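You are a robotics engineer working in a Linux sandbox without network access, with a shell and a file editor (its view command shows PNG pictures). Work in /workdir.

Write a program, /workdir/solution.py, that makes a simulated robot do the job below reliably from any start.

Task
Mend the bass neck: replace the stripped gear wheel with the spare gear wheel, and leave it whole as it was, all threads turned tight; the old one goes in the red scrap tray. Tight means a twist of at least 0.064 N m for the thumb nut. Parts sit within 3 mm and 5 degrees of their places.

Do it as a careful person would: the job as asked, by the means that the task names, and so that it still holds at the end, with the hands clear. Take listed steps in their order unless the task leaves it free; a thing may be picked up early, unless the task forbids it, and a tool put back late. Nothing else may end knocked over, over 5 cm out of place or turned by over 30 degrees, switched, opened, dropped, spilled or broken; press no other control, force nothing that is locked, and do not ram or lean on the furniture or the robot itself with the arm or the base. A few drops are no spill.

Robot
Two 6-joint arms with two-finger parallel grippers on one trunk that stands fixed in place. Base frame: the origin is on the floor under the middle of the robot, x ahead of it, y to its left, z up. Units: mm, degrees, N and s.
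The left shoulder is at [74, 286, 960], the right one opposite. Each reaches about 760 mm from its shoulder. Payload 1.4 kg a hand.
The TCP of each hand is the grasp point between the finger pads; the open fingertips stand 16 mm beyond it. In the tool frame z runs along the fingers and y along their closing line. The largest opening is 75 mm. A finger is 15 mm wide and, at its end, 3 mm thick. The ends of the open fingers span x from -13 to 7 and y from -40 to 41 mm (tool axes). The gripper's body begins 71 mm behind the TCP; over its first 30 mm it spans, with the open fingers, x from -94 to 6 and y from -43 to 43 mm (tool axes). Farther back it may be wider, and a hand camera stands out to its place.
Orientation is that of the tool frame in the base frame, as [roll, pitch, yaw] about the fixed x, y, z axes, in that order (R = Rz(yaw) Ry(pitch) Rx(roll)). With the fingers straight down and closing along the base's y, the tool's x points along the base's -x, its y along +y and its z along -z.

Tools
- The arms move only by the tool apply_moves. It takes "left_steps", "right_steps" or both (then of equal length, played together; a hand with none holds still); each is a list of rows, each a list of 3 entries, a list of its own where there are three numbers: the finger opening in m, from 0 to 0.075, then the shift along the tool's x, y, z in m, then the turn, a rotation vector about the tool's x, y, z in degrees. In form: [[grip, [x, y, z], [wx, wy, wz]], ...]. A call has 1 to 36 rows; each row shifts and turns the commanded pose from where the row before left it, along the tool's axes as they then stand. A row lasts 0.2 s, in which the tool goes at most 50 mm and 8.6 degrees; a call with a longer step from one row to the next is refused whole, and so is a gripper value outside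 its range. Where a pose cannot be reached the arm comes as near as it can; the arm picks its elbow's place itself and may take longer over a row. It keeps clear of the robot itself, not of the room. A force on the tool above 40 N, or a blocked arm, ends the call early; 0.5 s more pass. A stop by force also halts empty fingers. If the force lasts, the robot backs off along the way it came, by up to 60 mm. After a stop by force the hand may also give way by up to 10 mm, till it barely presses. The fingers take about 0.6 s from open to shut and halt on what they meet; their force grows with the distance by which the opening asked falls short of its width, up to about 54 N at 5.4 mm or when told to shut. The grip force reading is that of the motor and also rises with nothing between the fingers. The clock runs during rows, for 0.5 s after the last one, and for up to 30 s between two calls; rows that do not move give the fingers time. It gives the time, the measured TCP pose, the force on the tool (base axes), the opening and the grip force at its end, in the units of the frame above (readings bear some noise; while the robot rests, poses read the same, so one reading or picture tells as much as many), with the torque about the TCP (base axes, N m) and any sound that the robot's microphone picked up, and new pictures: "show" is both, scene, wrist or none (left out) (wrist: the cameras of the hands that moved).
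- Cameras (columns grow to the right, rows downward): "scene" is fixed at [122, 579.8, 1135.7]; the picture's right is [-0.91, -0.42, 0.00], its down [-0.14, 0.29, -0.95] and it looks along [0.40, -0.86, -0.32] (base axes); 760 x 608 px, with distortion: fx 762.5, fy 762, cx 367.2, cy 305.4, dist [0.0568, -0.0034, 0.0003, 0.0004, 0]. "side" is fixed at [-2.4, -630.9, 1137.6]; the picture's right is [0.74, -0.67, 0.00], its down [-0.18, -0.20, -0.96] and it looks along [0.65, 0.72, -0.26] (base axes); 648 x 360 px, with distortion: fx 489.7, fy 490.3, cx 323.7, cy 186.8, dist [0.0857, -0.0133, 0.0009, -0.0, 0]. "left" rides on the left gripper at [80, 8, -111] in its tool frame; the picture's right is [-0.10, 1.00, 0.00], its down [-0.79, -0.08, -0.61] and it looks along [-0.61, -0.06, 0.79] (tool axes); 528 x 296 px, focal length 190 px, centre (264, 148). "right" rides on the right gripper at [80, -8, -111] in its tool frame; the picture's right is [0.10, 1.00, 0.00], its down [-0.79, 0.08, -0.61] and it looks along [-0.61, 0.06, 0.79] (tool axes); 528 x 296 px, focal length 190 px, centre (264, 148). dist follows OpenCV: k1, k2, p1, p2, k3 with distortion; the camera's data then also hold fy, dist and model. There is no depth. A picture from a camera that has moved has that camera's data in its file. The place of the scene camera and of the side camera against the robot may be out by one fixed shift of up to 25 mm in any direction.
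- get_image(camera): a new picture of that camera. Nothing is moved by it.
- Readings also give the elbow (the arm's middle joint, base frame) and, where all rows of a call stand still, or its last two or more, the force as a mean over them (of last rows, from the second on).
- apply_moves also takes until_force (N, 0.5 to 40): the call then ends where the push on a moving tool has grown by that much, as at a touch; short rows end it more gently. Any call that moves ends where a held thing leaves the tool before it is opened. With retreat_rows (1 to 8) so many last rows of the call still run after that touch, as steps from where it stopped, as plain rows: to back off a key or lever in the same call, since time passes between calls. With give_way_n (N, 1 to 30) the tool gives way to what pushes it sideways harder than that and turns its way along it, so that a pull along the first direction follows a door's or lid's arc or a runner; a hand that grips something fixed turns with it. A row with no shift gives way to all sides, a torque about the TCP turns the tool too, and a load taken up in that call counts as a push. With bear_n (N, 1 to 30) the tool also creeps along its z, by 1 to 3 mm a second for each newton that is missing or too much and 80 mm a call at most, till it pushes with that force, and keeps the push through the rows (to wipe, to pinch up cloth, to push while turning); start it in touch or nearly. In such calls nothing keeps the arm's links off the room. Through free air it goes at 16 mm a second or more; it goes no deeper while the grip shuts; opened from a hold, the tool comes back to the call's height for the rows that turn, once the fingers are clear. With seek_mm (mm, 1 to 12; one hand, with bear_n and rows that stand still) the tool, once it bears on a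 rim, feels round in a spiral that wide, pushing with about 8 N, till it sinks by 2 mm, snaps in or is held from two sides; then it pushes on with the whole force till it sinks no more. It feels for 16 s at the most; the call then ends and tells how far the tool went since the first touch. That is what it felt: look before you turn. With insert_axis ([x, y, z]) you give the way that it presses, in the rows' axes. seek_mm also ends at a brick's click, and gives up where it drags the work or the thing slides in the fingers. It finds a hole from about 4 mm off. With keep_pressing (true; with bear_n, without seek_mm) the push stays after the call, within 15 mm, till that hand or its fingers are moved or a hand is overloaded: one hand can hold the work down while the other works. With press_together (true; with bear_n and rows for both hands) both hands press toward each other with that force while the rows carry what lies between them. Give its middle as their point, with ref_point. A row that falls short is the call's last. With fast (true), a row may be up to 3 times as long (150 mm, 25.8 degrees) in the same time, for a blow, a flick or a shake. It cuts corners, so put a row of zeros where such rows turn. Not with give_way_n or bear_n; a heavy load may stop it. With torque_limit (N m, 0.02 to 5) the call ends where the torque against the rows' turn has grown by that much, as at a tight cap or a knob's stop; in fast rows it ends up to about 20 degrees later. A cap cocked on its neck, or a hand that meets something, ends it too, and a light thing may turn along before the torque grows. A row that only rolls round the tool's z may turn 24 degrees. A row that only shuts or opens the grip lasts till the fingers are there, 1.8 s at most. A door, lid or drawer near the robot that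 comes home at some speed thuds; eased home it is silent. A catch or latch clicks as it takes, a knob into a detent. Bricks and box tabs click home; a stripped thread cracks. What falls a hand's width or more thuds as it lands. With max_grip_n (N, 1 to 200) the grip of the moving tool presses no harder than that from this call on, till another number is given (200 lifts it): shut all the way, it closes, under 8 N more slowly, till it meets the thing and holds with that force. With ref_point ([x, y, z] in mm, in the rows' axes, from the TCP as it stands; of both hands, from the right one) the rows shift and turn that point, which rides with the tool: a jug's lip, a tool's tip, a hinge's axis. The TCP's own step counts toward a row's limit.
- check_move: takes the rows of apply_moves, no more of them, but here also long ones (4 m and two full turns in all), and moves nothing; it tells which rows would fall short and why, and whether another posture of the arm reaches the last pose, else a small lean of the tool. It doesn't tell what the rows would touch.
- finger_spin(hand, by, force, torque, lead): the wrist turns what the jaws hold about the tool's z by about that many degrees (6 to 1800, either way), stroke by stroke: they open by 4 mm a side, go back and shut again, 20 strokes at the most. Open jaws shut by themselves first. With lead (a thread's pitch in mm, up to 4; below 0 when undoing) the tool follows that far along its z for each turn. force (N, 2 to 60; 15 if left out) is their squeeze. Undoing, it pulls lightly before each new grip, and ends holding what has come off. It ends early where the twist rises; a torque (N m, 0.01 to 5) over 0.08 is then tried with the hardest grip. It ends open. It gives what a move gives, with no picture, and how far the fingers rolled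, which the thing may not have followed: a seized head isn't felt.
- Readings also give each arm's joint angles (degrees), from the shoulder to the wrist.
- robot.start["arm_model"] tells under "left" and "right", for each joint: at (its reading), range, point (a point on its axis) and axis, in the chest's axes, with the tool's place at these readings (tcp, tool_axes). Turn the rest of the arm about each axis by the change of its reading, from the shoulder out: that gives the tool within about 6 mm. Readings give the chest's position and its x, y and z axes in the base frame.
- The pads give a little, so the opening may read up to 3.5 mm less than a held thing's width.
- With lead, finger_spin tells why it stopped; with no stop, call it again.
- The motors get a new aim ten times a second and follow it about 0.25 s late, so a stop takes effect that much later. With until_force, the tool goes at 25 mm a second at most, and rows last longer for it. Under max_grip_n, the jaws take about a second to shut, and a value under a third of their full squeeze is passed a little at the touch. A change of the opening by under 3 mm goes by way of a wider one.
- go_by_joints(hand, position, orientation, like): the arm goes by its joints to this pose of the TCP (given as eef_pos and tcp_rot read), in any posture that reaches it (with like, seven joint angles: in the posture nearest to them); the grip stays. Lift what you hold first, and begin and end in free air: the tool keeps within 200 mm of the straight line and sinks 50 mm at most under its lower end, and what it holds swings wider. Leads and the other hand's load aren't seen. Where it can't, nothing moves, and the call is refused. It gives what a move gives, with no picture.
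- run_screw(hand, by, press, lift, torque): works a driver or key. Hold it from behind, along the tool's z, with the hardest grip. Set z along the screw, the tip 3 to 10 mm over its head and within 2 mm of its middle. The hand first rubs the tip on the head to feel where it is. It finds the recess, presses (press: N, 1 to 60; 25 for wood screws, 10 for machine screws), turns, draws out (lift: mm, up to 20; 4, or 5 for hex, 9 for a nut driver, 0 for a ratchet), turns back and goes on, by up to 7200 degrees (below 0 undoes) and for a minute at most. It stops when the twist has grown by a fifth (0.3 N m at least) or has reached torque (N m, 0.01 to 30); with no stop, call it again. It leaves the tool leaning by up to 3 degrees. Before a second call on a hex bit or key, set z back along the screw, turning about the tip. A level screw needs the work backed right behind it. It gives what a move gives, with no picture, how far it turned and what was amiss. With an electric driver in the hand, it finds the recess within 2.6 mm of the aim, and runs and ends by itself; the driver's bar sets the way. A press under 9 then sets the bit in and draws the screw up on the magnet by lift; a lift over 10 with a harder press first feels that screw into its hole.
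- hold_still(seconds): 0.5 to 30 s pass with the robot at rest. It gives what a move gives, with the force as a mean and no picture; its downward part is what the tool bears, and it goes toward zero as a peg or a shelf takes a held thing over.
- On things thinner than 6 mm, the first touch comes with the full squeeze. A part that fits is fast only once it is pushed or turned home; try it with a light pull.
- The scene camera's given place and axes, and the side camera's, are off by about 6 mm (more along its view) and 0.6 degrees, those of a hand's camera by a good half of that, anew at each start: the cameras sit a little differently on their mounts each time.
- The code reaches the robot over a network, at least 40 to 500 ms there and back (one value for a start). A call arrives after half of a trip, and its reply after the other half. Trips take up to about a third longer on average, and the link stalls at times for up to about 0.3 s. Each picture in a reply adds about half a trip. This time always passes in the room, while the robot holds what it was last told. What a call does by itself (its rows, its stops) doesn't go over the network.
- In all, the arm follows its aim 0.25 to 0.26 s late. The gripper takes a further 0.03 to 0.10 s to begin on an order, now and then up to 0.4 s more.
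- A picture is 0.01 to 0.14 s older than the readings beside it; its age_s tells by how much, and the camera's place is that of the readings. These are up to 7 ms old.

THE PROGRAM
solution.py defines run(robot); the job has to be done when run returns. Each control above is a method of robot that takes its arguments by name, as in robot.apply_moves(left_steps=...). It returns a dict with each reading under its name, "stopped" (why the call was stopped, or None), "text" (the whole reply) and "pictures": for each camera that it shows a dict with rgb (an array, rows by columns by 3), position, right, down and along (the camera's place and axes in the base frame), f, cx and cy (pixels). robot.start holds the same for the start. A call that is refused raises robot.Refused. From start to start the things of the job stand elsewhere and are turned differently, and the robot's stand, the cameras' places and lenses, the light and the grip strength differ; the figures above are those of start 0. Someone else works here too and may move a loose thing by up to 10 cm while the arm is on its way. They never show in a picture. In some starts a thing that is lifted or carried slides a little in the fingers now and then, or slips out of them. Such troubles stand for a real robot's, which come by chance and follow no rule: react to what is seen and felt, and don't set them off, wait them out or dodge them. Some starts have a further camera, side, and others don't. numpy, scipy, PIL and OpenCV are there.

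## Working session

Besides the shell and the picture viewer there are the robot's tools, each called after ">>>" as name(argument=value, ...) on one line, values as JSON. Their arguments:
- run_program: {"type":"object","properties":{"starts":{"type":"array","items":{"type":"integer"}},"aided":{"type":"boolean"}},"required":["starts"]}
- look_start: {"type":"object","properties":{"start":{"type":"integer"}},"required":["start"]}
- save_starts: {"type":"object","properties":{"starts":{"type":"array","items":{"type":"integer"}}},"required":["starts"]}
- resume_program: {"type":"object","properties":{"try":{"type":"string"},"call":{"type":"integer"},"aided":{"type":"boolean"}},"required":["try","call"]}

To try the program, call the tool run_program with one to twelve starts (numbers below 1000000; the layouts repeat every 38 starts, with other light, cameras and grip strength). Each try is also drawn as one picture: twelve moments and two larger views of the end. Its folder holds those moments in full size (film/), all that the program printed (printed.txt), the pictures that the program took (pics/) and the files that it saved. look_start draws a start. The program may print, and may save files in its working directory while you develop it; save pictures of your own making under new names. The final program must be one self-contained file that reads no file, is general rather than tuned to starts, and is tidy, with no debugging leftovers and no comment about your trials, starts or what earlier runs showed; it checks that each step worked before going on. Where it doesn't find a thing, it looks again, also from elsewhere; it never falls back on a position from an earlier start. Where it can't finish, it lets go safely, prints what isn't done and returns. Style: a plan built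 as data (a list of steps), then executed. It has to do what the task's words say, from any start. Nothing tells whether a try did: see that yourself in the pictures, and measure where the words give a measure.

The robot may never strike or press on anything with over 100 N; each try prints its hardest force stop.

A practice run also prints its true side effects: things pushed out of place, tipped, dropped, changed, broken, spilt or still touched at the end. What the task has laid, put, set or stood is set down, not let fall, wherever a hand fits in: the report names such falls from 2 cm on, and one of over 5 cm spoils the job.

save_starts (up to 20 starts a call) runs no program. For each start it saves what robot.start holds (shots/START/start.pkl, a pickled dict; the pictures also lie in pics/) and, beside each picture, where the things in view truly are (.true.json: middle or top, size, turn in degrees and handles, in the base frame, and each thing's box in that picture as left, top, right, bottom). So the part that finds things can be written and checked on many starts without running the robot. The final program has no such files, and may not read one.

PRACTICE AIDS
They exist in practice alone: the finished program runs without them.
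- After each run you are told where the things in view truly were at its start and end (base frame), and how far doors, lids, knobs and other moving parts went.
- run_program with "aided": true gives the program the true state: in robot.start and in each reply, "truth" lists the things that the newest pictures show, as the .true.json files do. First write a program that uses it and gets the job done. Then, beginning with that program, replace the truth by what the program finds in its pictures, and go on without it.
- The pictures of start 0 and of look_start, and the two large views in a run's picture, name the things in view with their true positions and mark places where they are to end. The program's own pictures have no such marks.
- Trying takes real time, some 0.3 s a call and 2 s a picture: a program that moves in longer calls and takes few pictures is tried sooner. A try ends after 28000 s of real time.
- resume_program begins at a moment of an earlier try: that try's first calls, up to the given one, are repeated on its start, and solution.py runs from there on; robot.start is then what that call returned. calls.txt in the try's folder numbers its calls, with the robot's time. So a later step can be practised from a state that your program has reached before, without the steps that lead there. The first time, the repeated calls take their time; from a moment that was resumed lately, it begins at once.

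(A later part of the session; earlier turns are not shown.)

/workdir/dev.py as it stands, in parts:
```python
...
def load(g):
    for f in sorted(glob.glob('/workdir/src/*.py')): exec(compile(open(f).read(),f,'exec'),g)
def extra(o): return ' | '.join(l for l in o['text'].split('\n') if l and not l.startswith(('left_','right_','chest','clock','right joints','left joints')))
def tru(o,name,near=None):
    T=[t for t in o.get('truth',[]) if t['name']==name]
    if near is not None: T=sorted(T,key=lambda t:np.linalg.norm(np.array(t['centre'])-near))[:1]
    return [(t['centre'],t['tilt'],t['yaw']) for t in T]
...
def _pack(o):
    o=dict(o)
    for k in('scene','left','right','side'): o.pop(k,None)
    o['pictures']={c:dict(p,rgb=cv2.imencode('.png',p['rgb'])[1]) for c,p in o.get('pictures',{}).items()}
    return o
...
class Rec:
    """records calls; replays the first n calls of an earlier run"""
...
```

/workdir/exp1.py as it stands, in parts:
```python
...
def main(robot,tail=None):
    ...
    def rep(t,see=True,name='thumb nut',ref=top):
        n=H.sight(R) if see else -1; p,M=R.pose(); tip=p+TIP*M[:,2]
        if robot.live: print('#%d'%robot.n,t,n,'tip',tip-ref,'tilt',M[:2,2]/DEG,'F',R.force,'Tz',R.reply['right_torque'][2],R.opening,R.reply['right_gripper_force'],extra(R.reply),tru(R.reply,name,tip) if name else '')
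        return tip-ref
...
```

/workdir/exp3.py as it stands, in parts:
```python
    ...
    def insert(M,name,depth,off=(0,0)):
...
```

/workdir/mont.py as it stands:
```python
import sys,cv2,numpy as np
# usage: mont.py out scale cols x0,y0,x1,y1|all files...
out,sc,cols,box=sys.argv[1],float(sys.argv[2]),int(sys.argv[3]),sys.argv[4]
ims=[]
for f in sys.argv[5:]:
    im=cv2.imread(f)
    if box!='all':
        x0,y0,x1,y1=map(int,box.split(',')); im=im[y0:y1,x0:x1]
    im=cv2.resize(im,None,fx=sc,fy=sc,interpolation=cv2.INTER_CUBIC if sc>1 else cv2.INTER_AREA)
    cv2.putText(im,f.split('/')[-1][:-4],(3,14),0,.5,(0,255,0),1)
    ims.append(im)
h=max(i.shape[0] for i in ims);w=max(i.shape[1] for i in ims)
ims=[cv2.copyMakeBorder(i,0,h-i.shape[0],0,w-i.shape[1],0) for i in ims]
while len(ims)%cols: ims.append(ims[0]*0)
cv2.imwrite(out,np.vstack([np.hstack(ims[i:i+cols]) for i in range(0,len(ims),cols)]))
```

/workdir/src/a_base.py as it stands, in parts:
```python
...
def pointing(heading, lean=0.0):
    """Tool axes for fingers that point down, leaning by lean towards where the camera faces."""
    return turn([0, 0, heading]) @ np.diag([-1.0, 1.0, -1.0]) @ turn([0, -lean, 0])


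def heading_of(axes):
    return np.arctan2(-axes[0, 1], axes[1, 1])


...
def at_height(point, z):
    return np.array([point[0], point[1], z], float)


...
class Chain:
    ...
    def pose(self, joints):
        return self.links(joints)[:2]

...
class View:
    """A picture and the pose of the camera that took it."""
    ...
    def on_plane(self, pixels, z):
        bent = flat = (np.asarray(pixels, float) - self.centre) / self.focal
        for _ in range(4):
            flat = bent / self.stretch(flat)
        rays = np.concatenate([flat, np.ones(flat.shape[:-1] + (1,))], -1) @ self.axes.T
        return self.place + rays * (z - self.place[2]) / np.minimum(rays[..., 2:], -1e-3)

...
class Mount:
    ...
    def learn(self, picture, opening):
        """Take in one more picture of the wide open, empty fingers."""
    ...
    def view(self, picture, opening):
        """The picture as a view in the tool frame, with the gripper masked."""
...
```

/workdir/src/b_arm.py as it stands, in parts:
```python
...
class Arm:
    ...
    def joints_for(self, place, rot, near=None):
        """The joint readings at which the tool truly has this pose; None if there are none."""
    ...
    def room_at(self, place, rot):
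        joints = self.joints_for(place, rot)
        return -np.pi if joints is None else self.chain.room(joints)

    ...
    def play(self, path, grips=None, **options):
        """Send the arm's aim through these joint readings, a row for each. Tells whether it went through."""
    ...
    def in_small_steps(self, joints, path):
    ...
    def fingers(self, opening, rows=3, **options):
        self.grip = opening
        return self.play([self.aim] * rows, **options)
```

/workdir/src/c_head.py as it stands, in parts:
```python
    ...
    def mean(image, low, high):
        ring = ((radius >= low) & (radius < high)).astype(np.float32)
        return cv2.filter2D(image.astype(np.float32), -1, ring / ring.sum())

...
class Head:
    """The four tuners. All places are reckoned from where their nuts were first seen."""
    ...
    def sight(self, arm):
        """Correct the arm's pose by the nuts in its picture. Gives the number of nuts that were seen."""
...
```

>>> resume_program(try="011_start1", call=113, aided=true)

```text
start 1: the program ran to its end; ended at 544 s after 45 calls; force stops 0; side effects: neck nut2 is still touched; picture: runs/013_start1/film.png
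truly, at the start (base frame, mm): brass gear wheel middle [458.0, -114.0, 805.0], turned 135.0 degrees; nylon thrust washer middle [458.0, -114.0, 812.0], turned 135.0 degrees; brass gear wheel middle [496.0, -76.0, 805.0], turned 135.0 degrees; nylon thrust washer middle [496.0, -76.0, 812.0], turned 135.0 degrees; spare gear wheel middle [360.0, 51.0, 744.0], turned 142.0 degrees; nylon thrust washer middle [404.0, -61.0, 812.0], turned 135.0 degrees; brass gear wheel middle [443.0, -23.0, 805.0], turned 135.0 degrees; nylon thrust washer middle [443.0, -23.0, 812.0], turned 135.0 degrees; thumb nut middle [458.0, -114.0, 818.0], turned 135.0 degrees; thumb nut middle [496.0, -76.0, 818.0], turned 135.0 degrees; thumb nut middle [404.0, -61.0, 818.0], turned 135.0 degrees; thumb nut middle [443.0, -23.0, 818.0], turned 135.0 degrees; stripped gear wheel middle [404.0, -61.0, 805.0], turned 135.0 degrees; red scrap tray top [539.0, 63.0, 744.0], turned -46.0 degrees; red pole magnet middle [339.0, 144.0, 752.0], turned -45.0 degrees; blue pole magnet middle [371.0, 113.0, 752.0], turned -45.0 degrees
truly, at the end (base frame, mm): brass gear wheel middle [458.0, -115.0, 805.0], turned 135.0 degrees; nylon thrust washer middle [458.0, -115.0, 812.0], turned 135.0 degrees; brass gear wheel middle [496.0, -76.0, 805.0], turned 135.0 degrees; nylon thrust washer middle [496.0, -76.0, 812.0], turned 135.0 degrees; spare gear wheel middle [405.0, -61.0, 805.0], turned 45.0 degrees; nylon thrust washer middle [401.0, -14.0, 806.0], turned -55.0 degrees; brass gear wheel middle [443.0, -23.0, 805.0], turned 135.0 degrees; nylon thrust washer middle [443.0, -23.0, 812.0], turned 135.0 degrees; thumb nut middle [458.0, -115.0, 818.0], turned 135.0 degrees; thumb nut middle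 [496.0, -76.0, 818.0], turned 135.0 degrees; thumb nut middle [405.0, -61.0, 824.0], turned -55.0 degrees; thumb nut middle [443.0, -23.0, 818.0], turned 135.0 degrees; stripped gear wheel middle [240.0, -21.0, 744.0], turned -135.0 degrees; red scrap tray top [539.0, 63.0, 744.0], turned -46.0 degrees; blue pole magnet middle [371.0, 113.0, 752.0], turned -45.0 degrees; scrap tray middle [539.0, 63.0, 754.0], turned -46.0 degrees
[0.10 -1.02 0.32]
[0.98 0.33 0.67]
[0.21 1.58 0.02]
[-0.02 -1.01 -0.02]
[-0.30 -1.10 -1.34]
#117 grip 0 tip [0.27 0.03 2.10] tilt [-0.13 0.03] F [0.10 0.60 3.20] Tz 0.01 25.4 10.3  [([361.0, 51.0, 744.0], 0, 141.0)]
#122 push (-2.2, 0) 2 tip [2.41 -1.50 -2.76] tilt [0.32 0.07] F [1.30 -0.10 2.00] Tz 0.01 25.4 8.9  [([409.0, -64.0, 824.0], 10, 47.0)]
#123 shaken 2 tip [1.04 -0.55 -5.12] tilt [0.47 0.29] F [2.70 1.00 0.80] Tz 0.0 25.4 15.1  [([407.0, -63.0, 823.0], 18, 45.0)]
#124 seat 2 tip [-1.27 1.79 -11.36] tilt [-0.02 0.81] F [-2.00 -1.40 7.30] Tz -0.01 25.4 14.9  [([405.0, -61.0, 817.0], 17, 45.0)]
#125 seat shaken 2 tip [-1.55 1.95 -12.51] tilt [-0.35 0.85] F [-3.40 -2.10 6.60] Tz -0.04 25.4 14.4  [([405.0, -61.0, 816.0], 14, 46.0)]
#127 left 2 tip [-0.73 -2.14 -11.29] tilt [-0.41 -1.15] F [0.20 -0.70 -2.00] Tz -0.03 36.3 0.0  [([404.0, -61.0, 805.0], 0, 46.0)]
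#131 grip 1 tip [-0.16 -1.72 0.89] tilt [-0.40 -0.12] F [-1.80 -0.90 4.80] Tz -0.03 15.2 15.1  [([273.0, 40.0, 743.0], 0, 135.0)]
#139 push (0, 2.0) 2 tip [-0.63 2.01 -1.22] tilt [0.31 0.19] F [1.20 1.10 2.00] Tz -0.02 15.2 15.2  [([406.0, -57.0, 823.0], 1, 135.0)]
#140 shaken 2 tip [-0.13 1.38 -0.93] tilt [0.30 0.31] F [3.30 3.60 1.30] Tz 0.0 15.2 14.4  [([406.0, -58.0, 823.0], 1, 135.0)]
#141 seat 3 tip [0.26 1.66 -2.57] tilt [0.74 0.51] F [2.30 0.50 9.10] Tz 0.0 15.2 14.6  [([407.0, -57.0, 822.0], 8, 135.0)]
#142 seat shaken 3 tip [0.93 1.32 -3.35] tilt [0.55 0.71] F [-1.20 -0.60 8.30] Tz 0.02 15.2 14.8  [([407.0, -58.0, 822.0], 13, 135.0)]
#144 left 3 tip [-1.80 -2.02 -9.82] tilt [-0.74 -0.42] F [-0.90 -0.30 0.40] Tz 0.0 26.1 0.1  [([400.0, -14.0, 806.0], 90, -55.0)]
#148 grip 1 tip [1.96 -1.34 0.60] tilt [0.15 0.12] F [1.10 -0.50 3.00] Tz -0.02 17.2 13.6  [([302.0, -13.0, 744.0], 0, 44.0)]
#154 over 3 tip [-0.76 -0.39 1.26] tilt [0.02 0.22] F [1.00 -0.20 -1.10] Tz -0.02 17.2 13.7  [([404.0, -61.0, 827.0], 0, 125.0)]
#155 push 3 tip [0.13 0.50 -1.01] tilt [0.27 0.42] F [-0.70 -0.10 0.00] Tz -0.01 17.2 13.5  [([405.0, -61.0, 825.0], 0, 125.0)]
#156 shaken 3 tip [0.19 0.43 -1.64] tilt [0.47 -0.20] F [-1.80 -1.20 0.00] Tz 0.01 17.2 13.4  [([405.0, -61.0, 825.0], 0, 125.0)]
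calls 156
#157 turned 2 tip [-0.16 -0.30 -2.12] tilt [-0.17 0.19] F [5.90 3.30 3.40] Tz 0.05 17.2 14.2  [([405.0, -61.0, 824.0], 0, -54.0)]
#158 pull 1 tip [-0.12 -0.35 -1.89] tilt [-0.37 0.09] F [-2.10 -1.40 -3.80] Tz 0.08 17.2 14.3  [([405.0, -61.0, 824.0], 0, -55.0)]
```

```bash
cd /workdir && cat > exp4.py <<'E'
from dev import *
load(globals())
def main(robot,forces=(8,15,30,54)):
    L=Arm(robot,'left');R=Arm(robot,'right')
    L.go((np.array([240,300,1000.]),pointing(0,5*DEG)))
    H=Head([450.3,-68.8,822],-45*DEG); top=H.tops[0]
    def reach(tip,M,tol,grip=None,show='wrist',tries=4):
        for i in range(tries):
            R.go((tip+UP*TIP,M),grip=grip,settle=True,show=show)
            if show!='none': H.sight(R)
            p,m=R.pose(); e=p+TIP*m[:,2]-tip
            if (abs(e)<tol).all(): break
        return e
    def arc(a,b,z0,z1,n=26):
        P=[];q=R.aim
        for s in np.arange(1,n+1)/n:
            q=R.joints_for(top+UP*(TIP+z0+s*(z1-z0)),pointing(a+s*(b-a)),q);P.append(q)
        return R.in_small_steps(R.aim,P)
    def rep(t,full=False):
        print(t,'h %.1f lag %.2f'%(heading_of(R.pose()[1])/DEG,(R.aim-R.joints)[5]/DEG),'F',R.force,'T',R.reply['right_torque'],R.opening,R.reply['right_gripper_force'],extra(R.reply)[:100],tru(R.reply,'thumb nut',top) if full else '')
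    for z,h in[(900,0),(880,110),(870,45),(870,-45)]:
        R.go((at_height(top,z),pointing(h*DEG)),show='wrist');H.sight(R);R.mount.learn(R.reply['pictures']['right'],R.opening)
    H.marks=[1,2,3]
    h=45*DEG
    reach(top+UP*8,pointing(h),3,34)
    z=-7
    reach(top+UP*z,pointing(h),1.5)
    R.fingers(0,2,max_grip_n=15,show='wrist');rep('grip',1)
    for k in range(6):
        R.play(arc(h,h+2*DEG,z,z,1)+[R.aim]*0); h+=2*DEG; rep('undo')
    R.play(arc(h,h+30*DEG,z,z,6),show='wrist'); h+=30*DEG; rep('undo',1)
    for f in forces:
        R.fingers(0,3,max_grip_n=f)
        for k in range(9 if f==forces[0] else 5):
            d=(8 if f==forces[0] and k<5 else 3)*DEG
            P=arc(h,h-d,z,z,2);R.play(P+[P[-1]]*2,show='wrist' if k%2==0 else 'none'); h-=d; rep('do %d'%f,k%2==0)
E
cat > solution.py <<'E'
import sys; sys.path.insert(0,'/workdir')
from exp4 import *
def run(robot): main(Rec(robot))
E
```

```text
(no output)
```

>>> run_program(starts=[1], aided=true)

```text
start 1: the program ran to its end; ended at 81 s after 43 calls; force stops 0; side effects: neck nut2 is still touched; picture: runs/014_start1/film.png
truly, at the start (base frame, mm): brass gear wheel middle [458.0, -114.0, 805.0], turned 135.0 degrees; nylon thrust washer middle [458.0, -114.0, 812.0], turned 135.0 degrees; brass gear wheel middle [496.0, -76.0, 805.0], turned 135.0 degrees; nylon thrust washer middle [496.0, -76.0, 812.0], turned 135.0 degrees; spare gear wheel middle [360.0, 51.0, 744.0], turned 142.0 degrees; nylon thrust washer middle [404.0, -61.0, 812.0], turned 135.0 degrees; brass gear wheel middle [443.0, -23.0, 805.0], turned 135.0 degrees; nylon thrust washer middle [443.0, -23.0, 812.0], turned 135.0 degrees; thumb nut middle [458.0, -114.0, 818.0], turned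 135.0 degrees; thumb nut middle [496.0, -76.0, 818.0], turned 135.0 degrees; thumb nut middle [404.0, -61.0, 818.0], turned 135.0 degrees; thumb nut middle [443.0, -23.0, 818.0], turned 135.0 degrees; stripped gear wheel middle [404.0, -61.0, 805.0], turned 135.0 degrees; red scrap tray top [539.0, 63.0, 744.0], turned -46.0 degrees; red pole magnet middle [339.0, 144.0, 752.0], turned -45.0 degrees; blue pole magnet middle [371.0, 113.0, 752.0], turned -45.0 degrees
truly, at the end (base frame, mm): brass gear wheel middle [458.0, -114.0, 805.0], turned 135.0 degrees; nylon thrust washer middle [458.0, -114.0, 812.0], turned 135.0 degrees; brass gear wheel middle [496.0, -76.0, 805.0], turned 135.0 degrees; nylon thrust washer middle [496.0, -76.0, 812.0], turned 135.0 degrees; spare gear wheel middle [360.0, 51.0, 744.0], turned 142.0 degrees; nylon thrust washer middle [404.0, -61.0, 812.0], turned 135.0 degrees; brass gear wheel middle [443.0, -23.0, 805.0], turned 135.0 degrees; nylon thrust washer middle [443.0, -23.0, 812.0], turned 135.0 degrees; thumb nut middle [458.0, -114.0, 818.0], turned 135.0 degrees; thumb nut middle [496.0, -76.0, 818.0], turned 135.0 degrees; thumb nut middle [404.0, -61.0, 818.0], turned 135.0 degrees; thumb nut middle [443.0, -23.0, 818.0], turned 135.0 degrees; stripped gear wheel middle [404.0, -61.0, 805.0], turned 135.0 degrees; red scrap tray top [539.0, 63.0, 744.0], turned -46.0 degrees; blue pole magnet middle [371.0, 113.0, 752.0], turned -45.0 degrees; scrap tray middle [539.0, 63.0, 754.0], turned -46.0 degrees
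.13] 17.2 14.5  
undo h 55.9 lag -1.05 F [-2.60 -0.50 0.40] T [0.03, -0.16, -0.16] 17.2 14.8  
undo h 87.0 lag -0.12 F [2.60 3.20 2.20] T [-0.06, 0.06, -0.05] 17.2 14.4  [([404.0, -61.0, 819.0], 0, 175.0)]
do 8 h 79.9 lag 0.72 F [-1.30 -1.50 -1.10] T [-0.03, -0.01, 0.02] 17.2 10.8  [([404.0, -61.0, 819.0], 0, 169.0)]
do 8 h 71.9 lag 0.70 F [-2.00 -2.50 0.20] T [-0.05, 0.05, 0.06] 17.2 10.5  
do 8 h 64.2 lag 1.01 F [-2.10 0.70 0.30] T [-0.03, -0.01, 0.09] 17.2 10.6  [([404.0, -61.0, 819.0], 0, 154.0)]
do 8 h 56.2 lag 0.87 F [0.50 -0.40 0.40] T [0.03, 0.08, 0.09] 17.2 10.6  
do 8 h 48.5 lag 1.17 F [-2.60 -1.70 0.10] T [0.01, -0.04, 0.07] 17.2 10.7  [([404.0, -61.0, 819.0], 0, 140.0)]
do 8 h 45.6 lag 1.23 F [-2.10 -2.10 -0.30] T [0.05, 0.0, 0.12] 17.2 10.5  
do 8 h 42.8 lag 1.44 F [-1.20 -1.00 1.70] T [0.03, -0.03, 0.14] 17.2 10.4  [([404.0, -61.0, 818.0], 0, 135.0)]
do 8 h 39.4 lag 1.11 F [-3.30 -3.10 -0.10] T [-0.01, 0.0, 0.11] 17.6 10.5  
do 8 h 36.4 lag 1.02 F [-0.10 -0.70 -0.70] T [0.01, 0.0, 0.12] 17.9 11.6  [([404.0, -61.0, 819.0], 0, 135.0)]
do 15 h 33.5 lag 1.11 F [0.50 -1.20 -0.50] T [0.0, 0.0, 0.17] 17.9 12.6  [([404.0, -61.0, 818.0], 0, 135.0)]
do 15 h 30.4 lag 0.97 F [0.50 0.00 0.10] T [0.06, -0.04, 0.15] 17.9 12.7  
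do 15 h 27.3 lag 0.88 F [-3.90 -3.50 -0.20] T [0.06, 0.0, 0.1] 18.3 13.3  [([404.0, -61.0, 819.0], 0, 135.0)]
do 15 h 24.5 lag 1.14 F [-1.60 -0.80 -0.70] T [-0.02, -0.04, 0.1] 18.3 14.0  
do 15 h 21.5 lag 1.15 F [3.40 2.10 0.50] T [0.02, 0.01, 0.11] 18.3 13.3  [([404.0, -61.0, 819.0], 0, 135.0)]
do 30 h 18.9 lag 1.59 F [2.90 1.10 0.30] T [-0.06, 0.03, 0.15] 17.9 28.1  [([404.0, -61.0, 818.0], 0, 135.0)]
do 30 h 16.1 lag 1.79 F [0.80 -0.80 0.50] T [-0.02, 0.0, 0.16] 17.9 27.8  
do 30 h 12.5 lag 1.10 F [1.10 0.70 0.20] T [0.05, 0.05, 0.14] 17.6 27.2  [([404.0, -61.0, 818.0], 0, 135.0)]
do 30 h 9.2 lag 0.90 F [1.80 1.10 1.50] T [-0.02, 0.02, 0.04] 17.6 26.2  
do 30 h 5.9 lag 0.57 F [2.90 1.90 0.90] T [0.01, 0.0, 0.02] 17.2 29.1  [([404.0, -61.0, 818.0], 0, 135.0)]
do 54 h 3.7 lag 1.37 F [4.40 2.40 -0.90] T [0.2, 0.07, 0.03] 16.8 50.0  [([404.0, -61.0, 818.0], 0, 135.0)]
do 54 h 1.2 lag 1.88 F [-1.20 -1.60 0.10] T [0.09, -0.04, 0.21] 16.8 49.9  
do 54 h -0.8 lag 2.79 F [-1.10 -2.10 -0.70] T [0.1, -0.02, 0.37] 16.8 50.6  [([404.0, -61.0, 819.0], 0, 135.0)]
do 54 h -2.7 lag 3.80 F [1.00 -0.40 -0.40] T [0.05, 0.11, 0.54] 16.8 50.2  
do 54 h -4.8 lag 4.65 F [0.20 0.60 0.00] T [0.08, 0.08, 0.68] 16.8 49.7  [([404.0, -61.0, 818.0], 0, 135.0)]
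```

```bash
cd /workdir && head -9 runs/014_start1/printed.txt; tail -5 runs/014_start1/calls.txt
```

```text
grip h 45.4 lag 0.07 F [-0.60 -0.50 0.10] T [0.0, 0.02, 0.05] 17.2 15.3  [([404.0, -61.0, 818.0], 0, 135.0)]
undo h 46.0 lag -1.05 F [-5.50 -3.90 0.20] T [-0.05, -0.16, -0.11] 17.2 14.2  
undo h 47.8 lag -1.19 F [0.50 0.60 0.20] T [-0.05, -0.07, -0.13] 17.2 14.3  
undo h 50.1 lag -0.94 F [-3.80 -2.70 -0.70] T [-0.04, -0.11, -0.13] 17.2 14.6  
undo h 52.2 lag -0.82 F [-2.70 -3.00 -0.30] T [-0.05, -0.11, -0.14] 17.2 14.7  
undo h 54.0 lag -1.02 F [0.80 0.20 -0.60] T [0.0, -0.1, -0.13] 17.2 14.5  
undo h 55.9 lag -1.05 F [-2.60 -0.50 0.40] T [0.03, -0.16, -0.16] 17.2 14.8  
undo h 87.0 lag -0.12 F [2.60 3.20 2.20] T [-0.06, 0.06, -0.05] 17.2 14.4  [([404.0, -61.0, 819.0], 0, 175.0)]
do 8 h 79.9 lag 0.72 F [-1.30 -1.50 -1.10] T [-0.03, -0.01, 0.02] 17.2 10.8  [([404.0, -61.0, 819.0], 0, 169.0)]
39 75.3 s apply_moves
40 76.8 s apply_moves
41 78.2 s apply_moves
42 79.7 s apply_moves
43 81.1 s apply_moves
```

```bash
cd /workdir && ls shots/3 shots/3/pics; mkdir -p tmp; for n in 2 5 8 11 17 19 21 25 28 32 33 36; do cp shots/$n/pics/*right.png tmp/r$n.png; done; python mont.py m.png 1 3 all $(for n in 2 5 8 11 17 19 21 25 28 32 33 36; do echo tmp/r$n.png; done); python - <<'E'
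import pickle,numpy as np
s=pickle.load(open('shots/3/start.pkl','rb'))
print(s['arm_model']['right'])
E
```

```text
shots/3:
pics
start.pkl

shots/3/pics:
000_left.json
000_left.png
000_left.true.json
000_right.json
000_right.png
000_right.true.json
000_scene.json
000_scene.png
000_scene.true.json
000_side.json
000_side.png
000_side.true.json
{'at': [27.46, 9.77, 0.0, 94.42, 75.85, 89.7, 27.49], 'range': [[-148.0, 173.0], [-88.0, 118.0], [0.0, 0.0], [2.0, 175.0], [-88.0, 88.0], [2.0, 178.0], [-118.0, 118.0]], 'point': [[60.0, -300.0, -40.9], [77.7, -290.8, 0.0], [77.7, -290.8, 0.0], [117.5, -270.1, 260.2], [341.3, -153.8, 258.3], [376.3, -135.6, 184.3], [341.2, -153.7, 149.0]], 'axis': [[0.0, 0.0, 1.0], [-0.4612, 0.8873, 0.0], [0.0, 0.0, 0.0], [-0.4612, 0.8873, 0.0], [-0.4612, 0.8873, 0.0], [-0.8873, -0.4612, 0.0006], [-0.003, 0.0043, -1.0]], 'slides': [False, False, False, False, False, False, False], 'tcp': [296.8, -153.1, 18.1], 'tool_axes': [[-1.0, 0.0005, 0.003], [0.0005, 1.0, 0.0043], [-0.003, 0.0043, -1.0]]}
```

View /workdir/m.png

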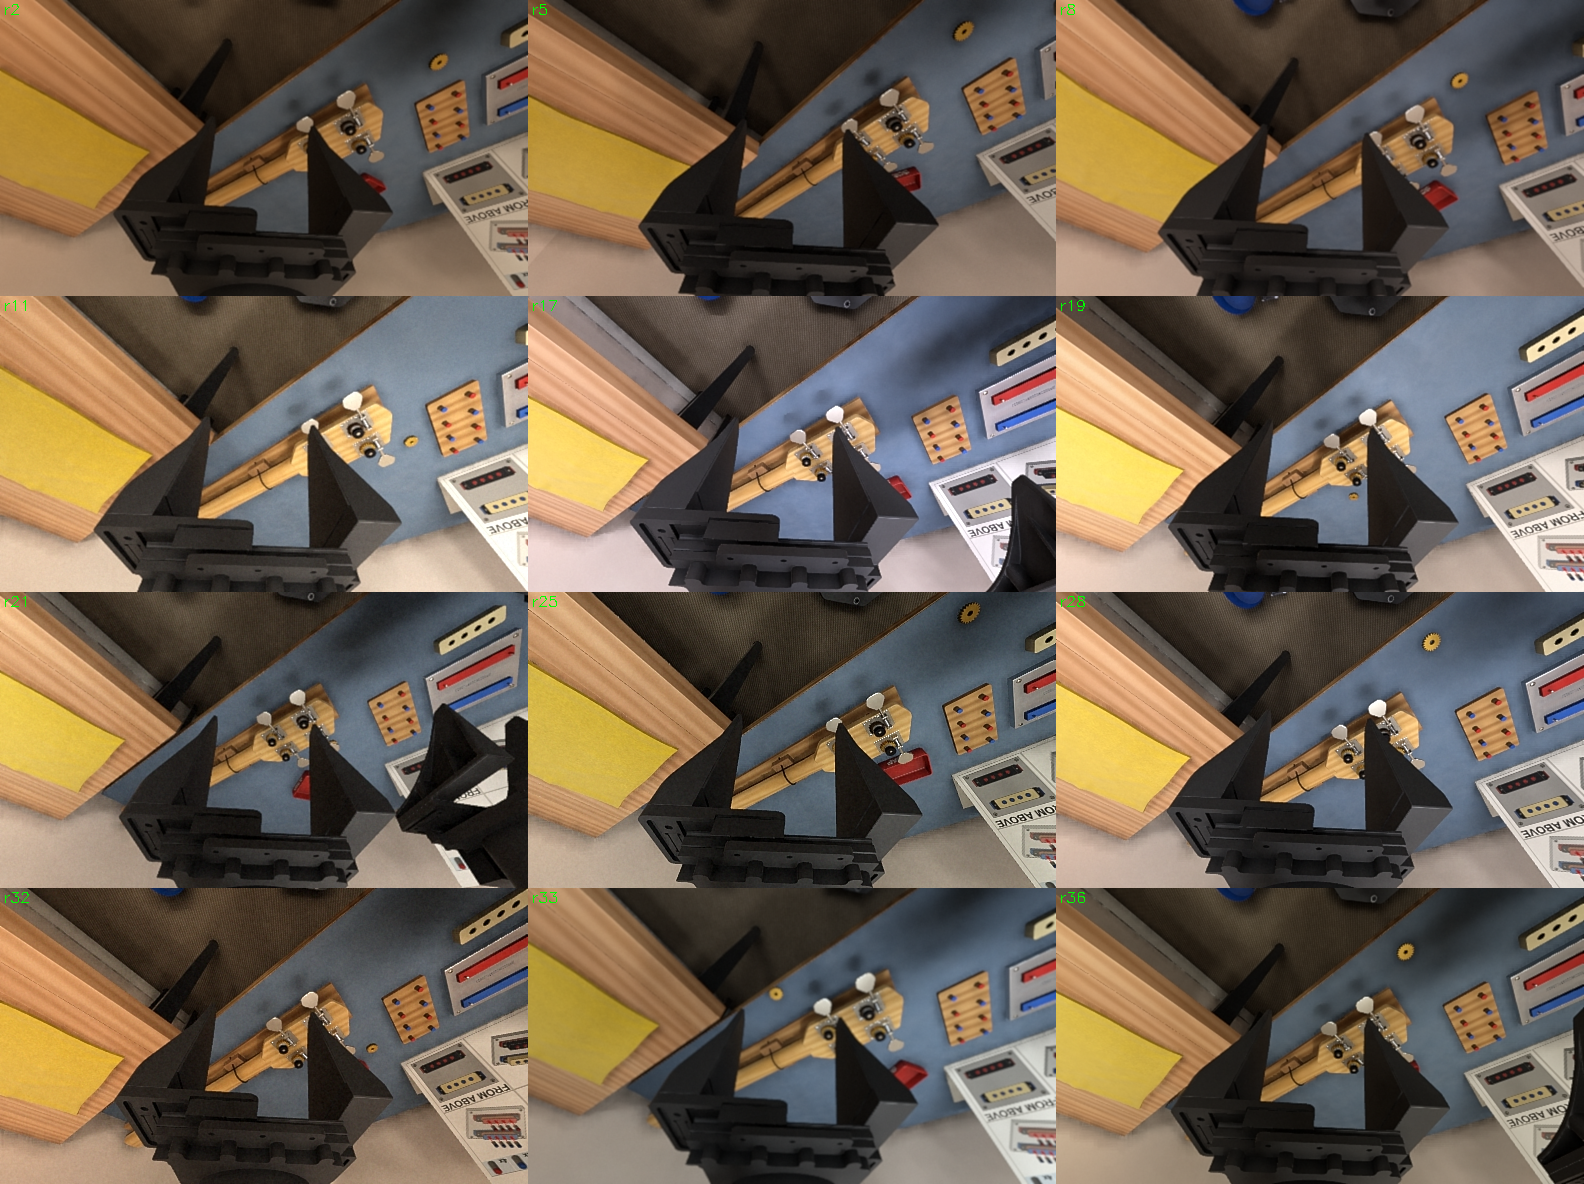

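```bash
cd /workdir && cat > t6.py <<'E'
from dev import *
load(globals())
class Rb: pass
def fake(n):
    r=Rb(); r.start=pickle.load(open(f'shots/{n}/start.pkl','rb')); return r
if __name__=='__main__':
  r=fake(3); R=Arm(r,'right')
  for lean in (0,10,20,30,40,50):
    for z in (756,840,880,920,960):
        row=[]
        for dh in (-100,-70,-35,0,35,70,100):
            ok=[d for d in range(150,800,10) if R.room_at(np.array([60+d*np.cos(.5),-300+d*np.sin(.5),z]),pointing(.5+dh*DEG,lean*DEG))>3*DEG]
            row.append('%3d-%3d'%(min(ok),max(ok)) if ok else '   -   ')
        if lean==0 or z in(756,840,920): print(lean,z,*row)
E
python t6.py
```

```text
0 756 150-540 150-510 150-490 150-490 150-490 150-510 150-540
0 840 150-520 150-500 150-480 150-470 150-480 150-500 150-520
0 880 150-500 150-480 150-460 150-450 150-460 150-480 150-500
0 920 150-480 150-460 150-440 150-430 150-440 150-460 150-480
0 960 150-440 150-420 150-400 150-390 150-400 150-420 150-440
10 756 150-530 150-530 150-530 150-530 150-530 150-530 150-530
10 840 150-510 150-520 150-510 150-510 150-510 150-520 150-510
10 920 150-460 150-480 150-480 150-490 150-480 150-480 150-460
20 756 150-520 150-540 150-560 160-570 150-560 150-540 150-520
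20 840 150-500 150-530 150-550 150-560 150-550 150-530 150-500
20 920 150-450 150-500 150-520 150-530 150-520 150-500 150-450
30 756 210-510 150-550 180-600 200-610 180-600 150-550 210-510
30 840 210-480 150-540 150-590 150-600 150-590 150-540 210-480
30 920 210-420 150-510 150-560 150-580 150-560 150-510 210-420
40 756 420-490 150-560 210-630 240-650 210-630 150-560 420-490
40 840 420-460 150-550 150-620 180-640 150-620 150-550 420-460
40 920    -    150-530 150-600 150-620 150-600 150-530    -   
50 756    -    160-570 230-660 280-690 230-660 160-570    -   
50 840    -    160-560 150-650 250-680 150-650 160-560    -   
50 920    -    160-540 150-630 150-670 150-630 160-540    -   
```

```bash
cd /workdir && python - <<'E'
from t6 import *
import json
P=np.array([fake(n).start['right_eef_pos']+fake(n).start['left_eef_pos'] for n in range(38)])
print(P.min(0),P.max(0))
# bench: overlay of a level grid for several heights in start 11
r=fake(11); R=Arm(r,'right'); v=R.view()
print(v.place)
s=View(r.start['pictures']['scene']); print(s.place)
for z in (800,850,880,900,930):
    print(z,[v.on_plane(np.array(p),z)[:2] for p in ([213,142],[0,0+1],[75,1],[85,243])])
print([ (n,'side' in fake(n).start['pictures'], int(fake(n).start['pictures']['scene']['position'][1])) for n in range(38)])
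E
cp shots/11/pics/000_scene.png tmp/s11.png; cp shots/2/pics/000_scene.png tmp/s2.png; python mont.py m.png 0.9 2 all tmp/s11.png tmp/s2.png
```

```text
[245.20 -280.90 978.00 258.60 37.00 976.90] [349.60 -119.30 1034.00 320.30 430.20 1028.00]
[246.25 -230.01 1083.59]
[480.70 -766.90 1200.80]
800 [array([461.67, -301.03]), array([275.91, -533.19]), array([268.10, -446.70]), array([879.36, -716.07])]
850 [array([423.69, -288.50]), array([270.68, -479.73]), array([264.25, -408.50]), array([767.74, -630.37])]
880 [array([400.90, -280.99]), array([267.54, -447.66]), array([261.94, -385.57]), array([700.76, -578.95])]
900 [array([385.71, -275.98]), array([265.45, -426.28]), array([260.40, -370.29]), array([656.11, -544.67])]
930 [array([362.92, -268.47]), array([262.31, -394.21]), array([258.08, -347.37]), array([589.14, -493.25])]
[(0, True, 579), (1, True, -726), (2, True, -746), (3, True, 572), (4, True, 554), (5, True, 577), (6, True, 516), (7, True, -772), (8, True, 567), (9, True, 588), (10, True, 591), (11, True, -766), (12, True, -777), (13, True, -723), (14, True, 644), (15, True, -716), (16, True, -717), (17, True, -708), (18, True, 572), (19, True, -738), (20, True, -669), (21, True, 506), (22, True, 548), (23, True, 545), (24, True, -750), (25, True, -808), (26, True, -738), (27, True, -766), (28, True, 615), (29, True, 533), (30, True, 619), (31, True, -751), (32, True, 650), (33, True, -661), (34, True, 629), (35, True, 625), (36, True, 551), (37, True, 534)]
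```

View /workdir/m.png

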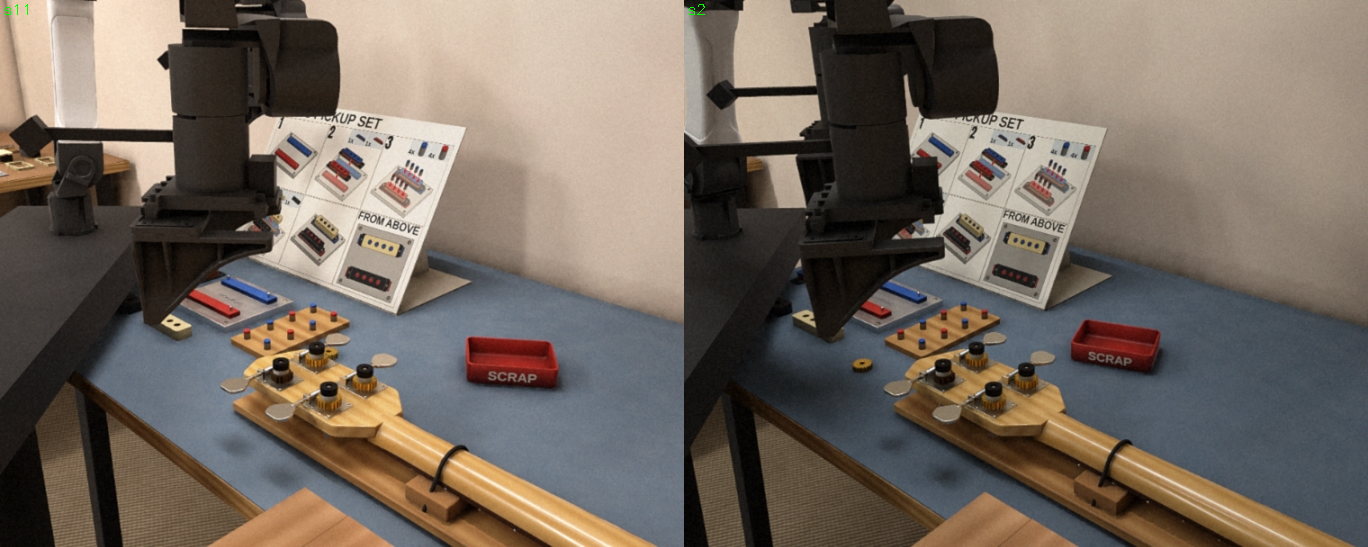

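```bash
cd /workdir && python - <<'E'
from t6 import *
r=fake(11); R=Arm(r,'right'); v=R.view()
s=View(r.start['pictures']['scene'])
for z in (740,770,800,830,850,880,900):
    print(z,v.on_plane(np.array([213,142]),z)[:2],s.on_plane(np.array([339,541]),z)[:2])
E
cat > exp5.py <<'E'
from dev import *
load(globals())
def main(robot):
    L=Arm(robot,'left');R=Arm(robot,'right')
    def look(A,x,y,z,h,lean=0,grip=75):
        A.go((np.array([x,y,z],float),pointing(h*DEG,lean*DEG)),show='wrist',grip=grip)
    look(L,260,300,1000,0,5)
    look(R,380,-110,930,30);look(R,400,-40,920,100);look(R,420,-160,920,-40)
    T=np.array([t['centre'] for t in robot.truth if t['name']=='thumb nut'] or [[450,-69,0]]).mean(0)
    m=min([(450.3,-68.8),(486,-104)],key=lambda c:np.hypot(*(T[:2]-c)))
    look(R,m[0]-10,m[1]-10,880,45);look(R,m[0]-10,m[1]-10,880,120)
    look(R,300,0,850,45);look(R,260,-250,1000,0,5)
    look(L,400,60,920,-35);look(L,450,130,920,-95);look(L,420,80,920,45);look(L,560,80,880,-25,25)
E
cat > solution.py <<'E'
import sys; sys.path.insert(0,'/workdir')
from exp5 import *
def run(robot): main(Rec(robot))
E
```

```text
740 [507.25 -316.05] [447.26 -153.69]
770 [484.46 -308.54] [449.44 -193.61]
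800 [461.67 -301.03] [451.62 -233.53]
830 [438.88 -293.51] [453.79 -273.46]
850 [423.69 -288.50] [455.25 -300.07]
880 [400.90 -280.99] [457.42 -339.99]
900 [385.71 -275.98] [458.87 -366.61]
```

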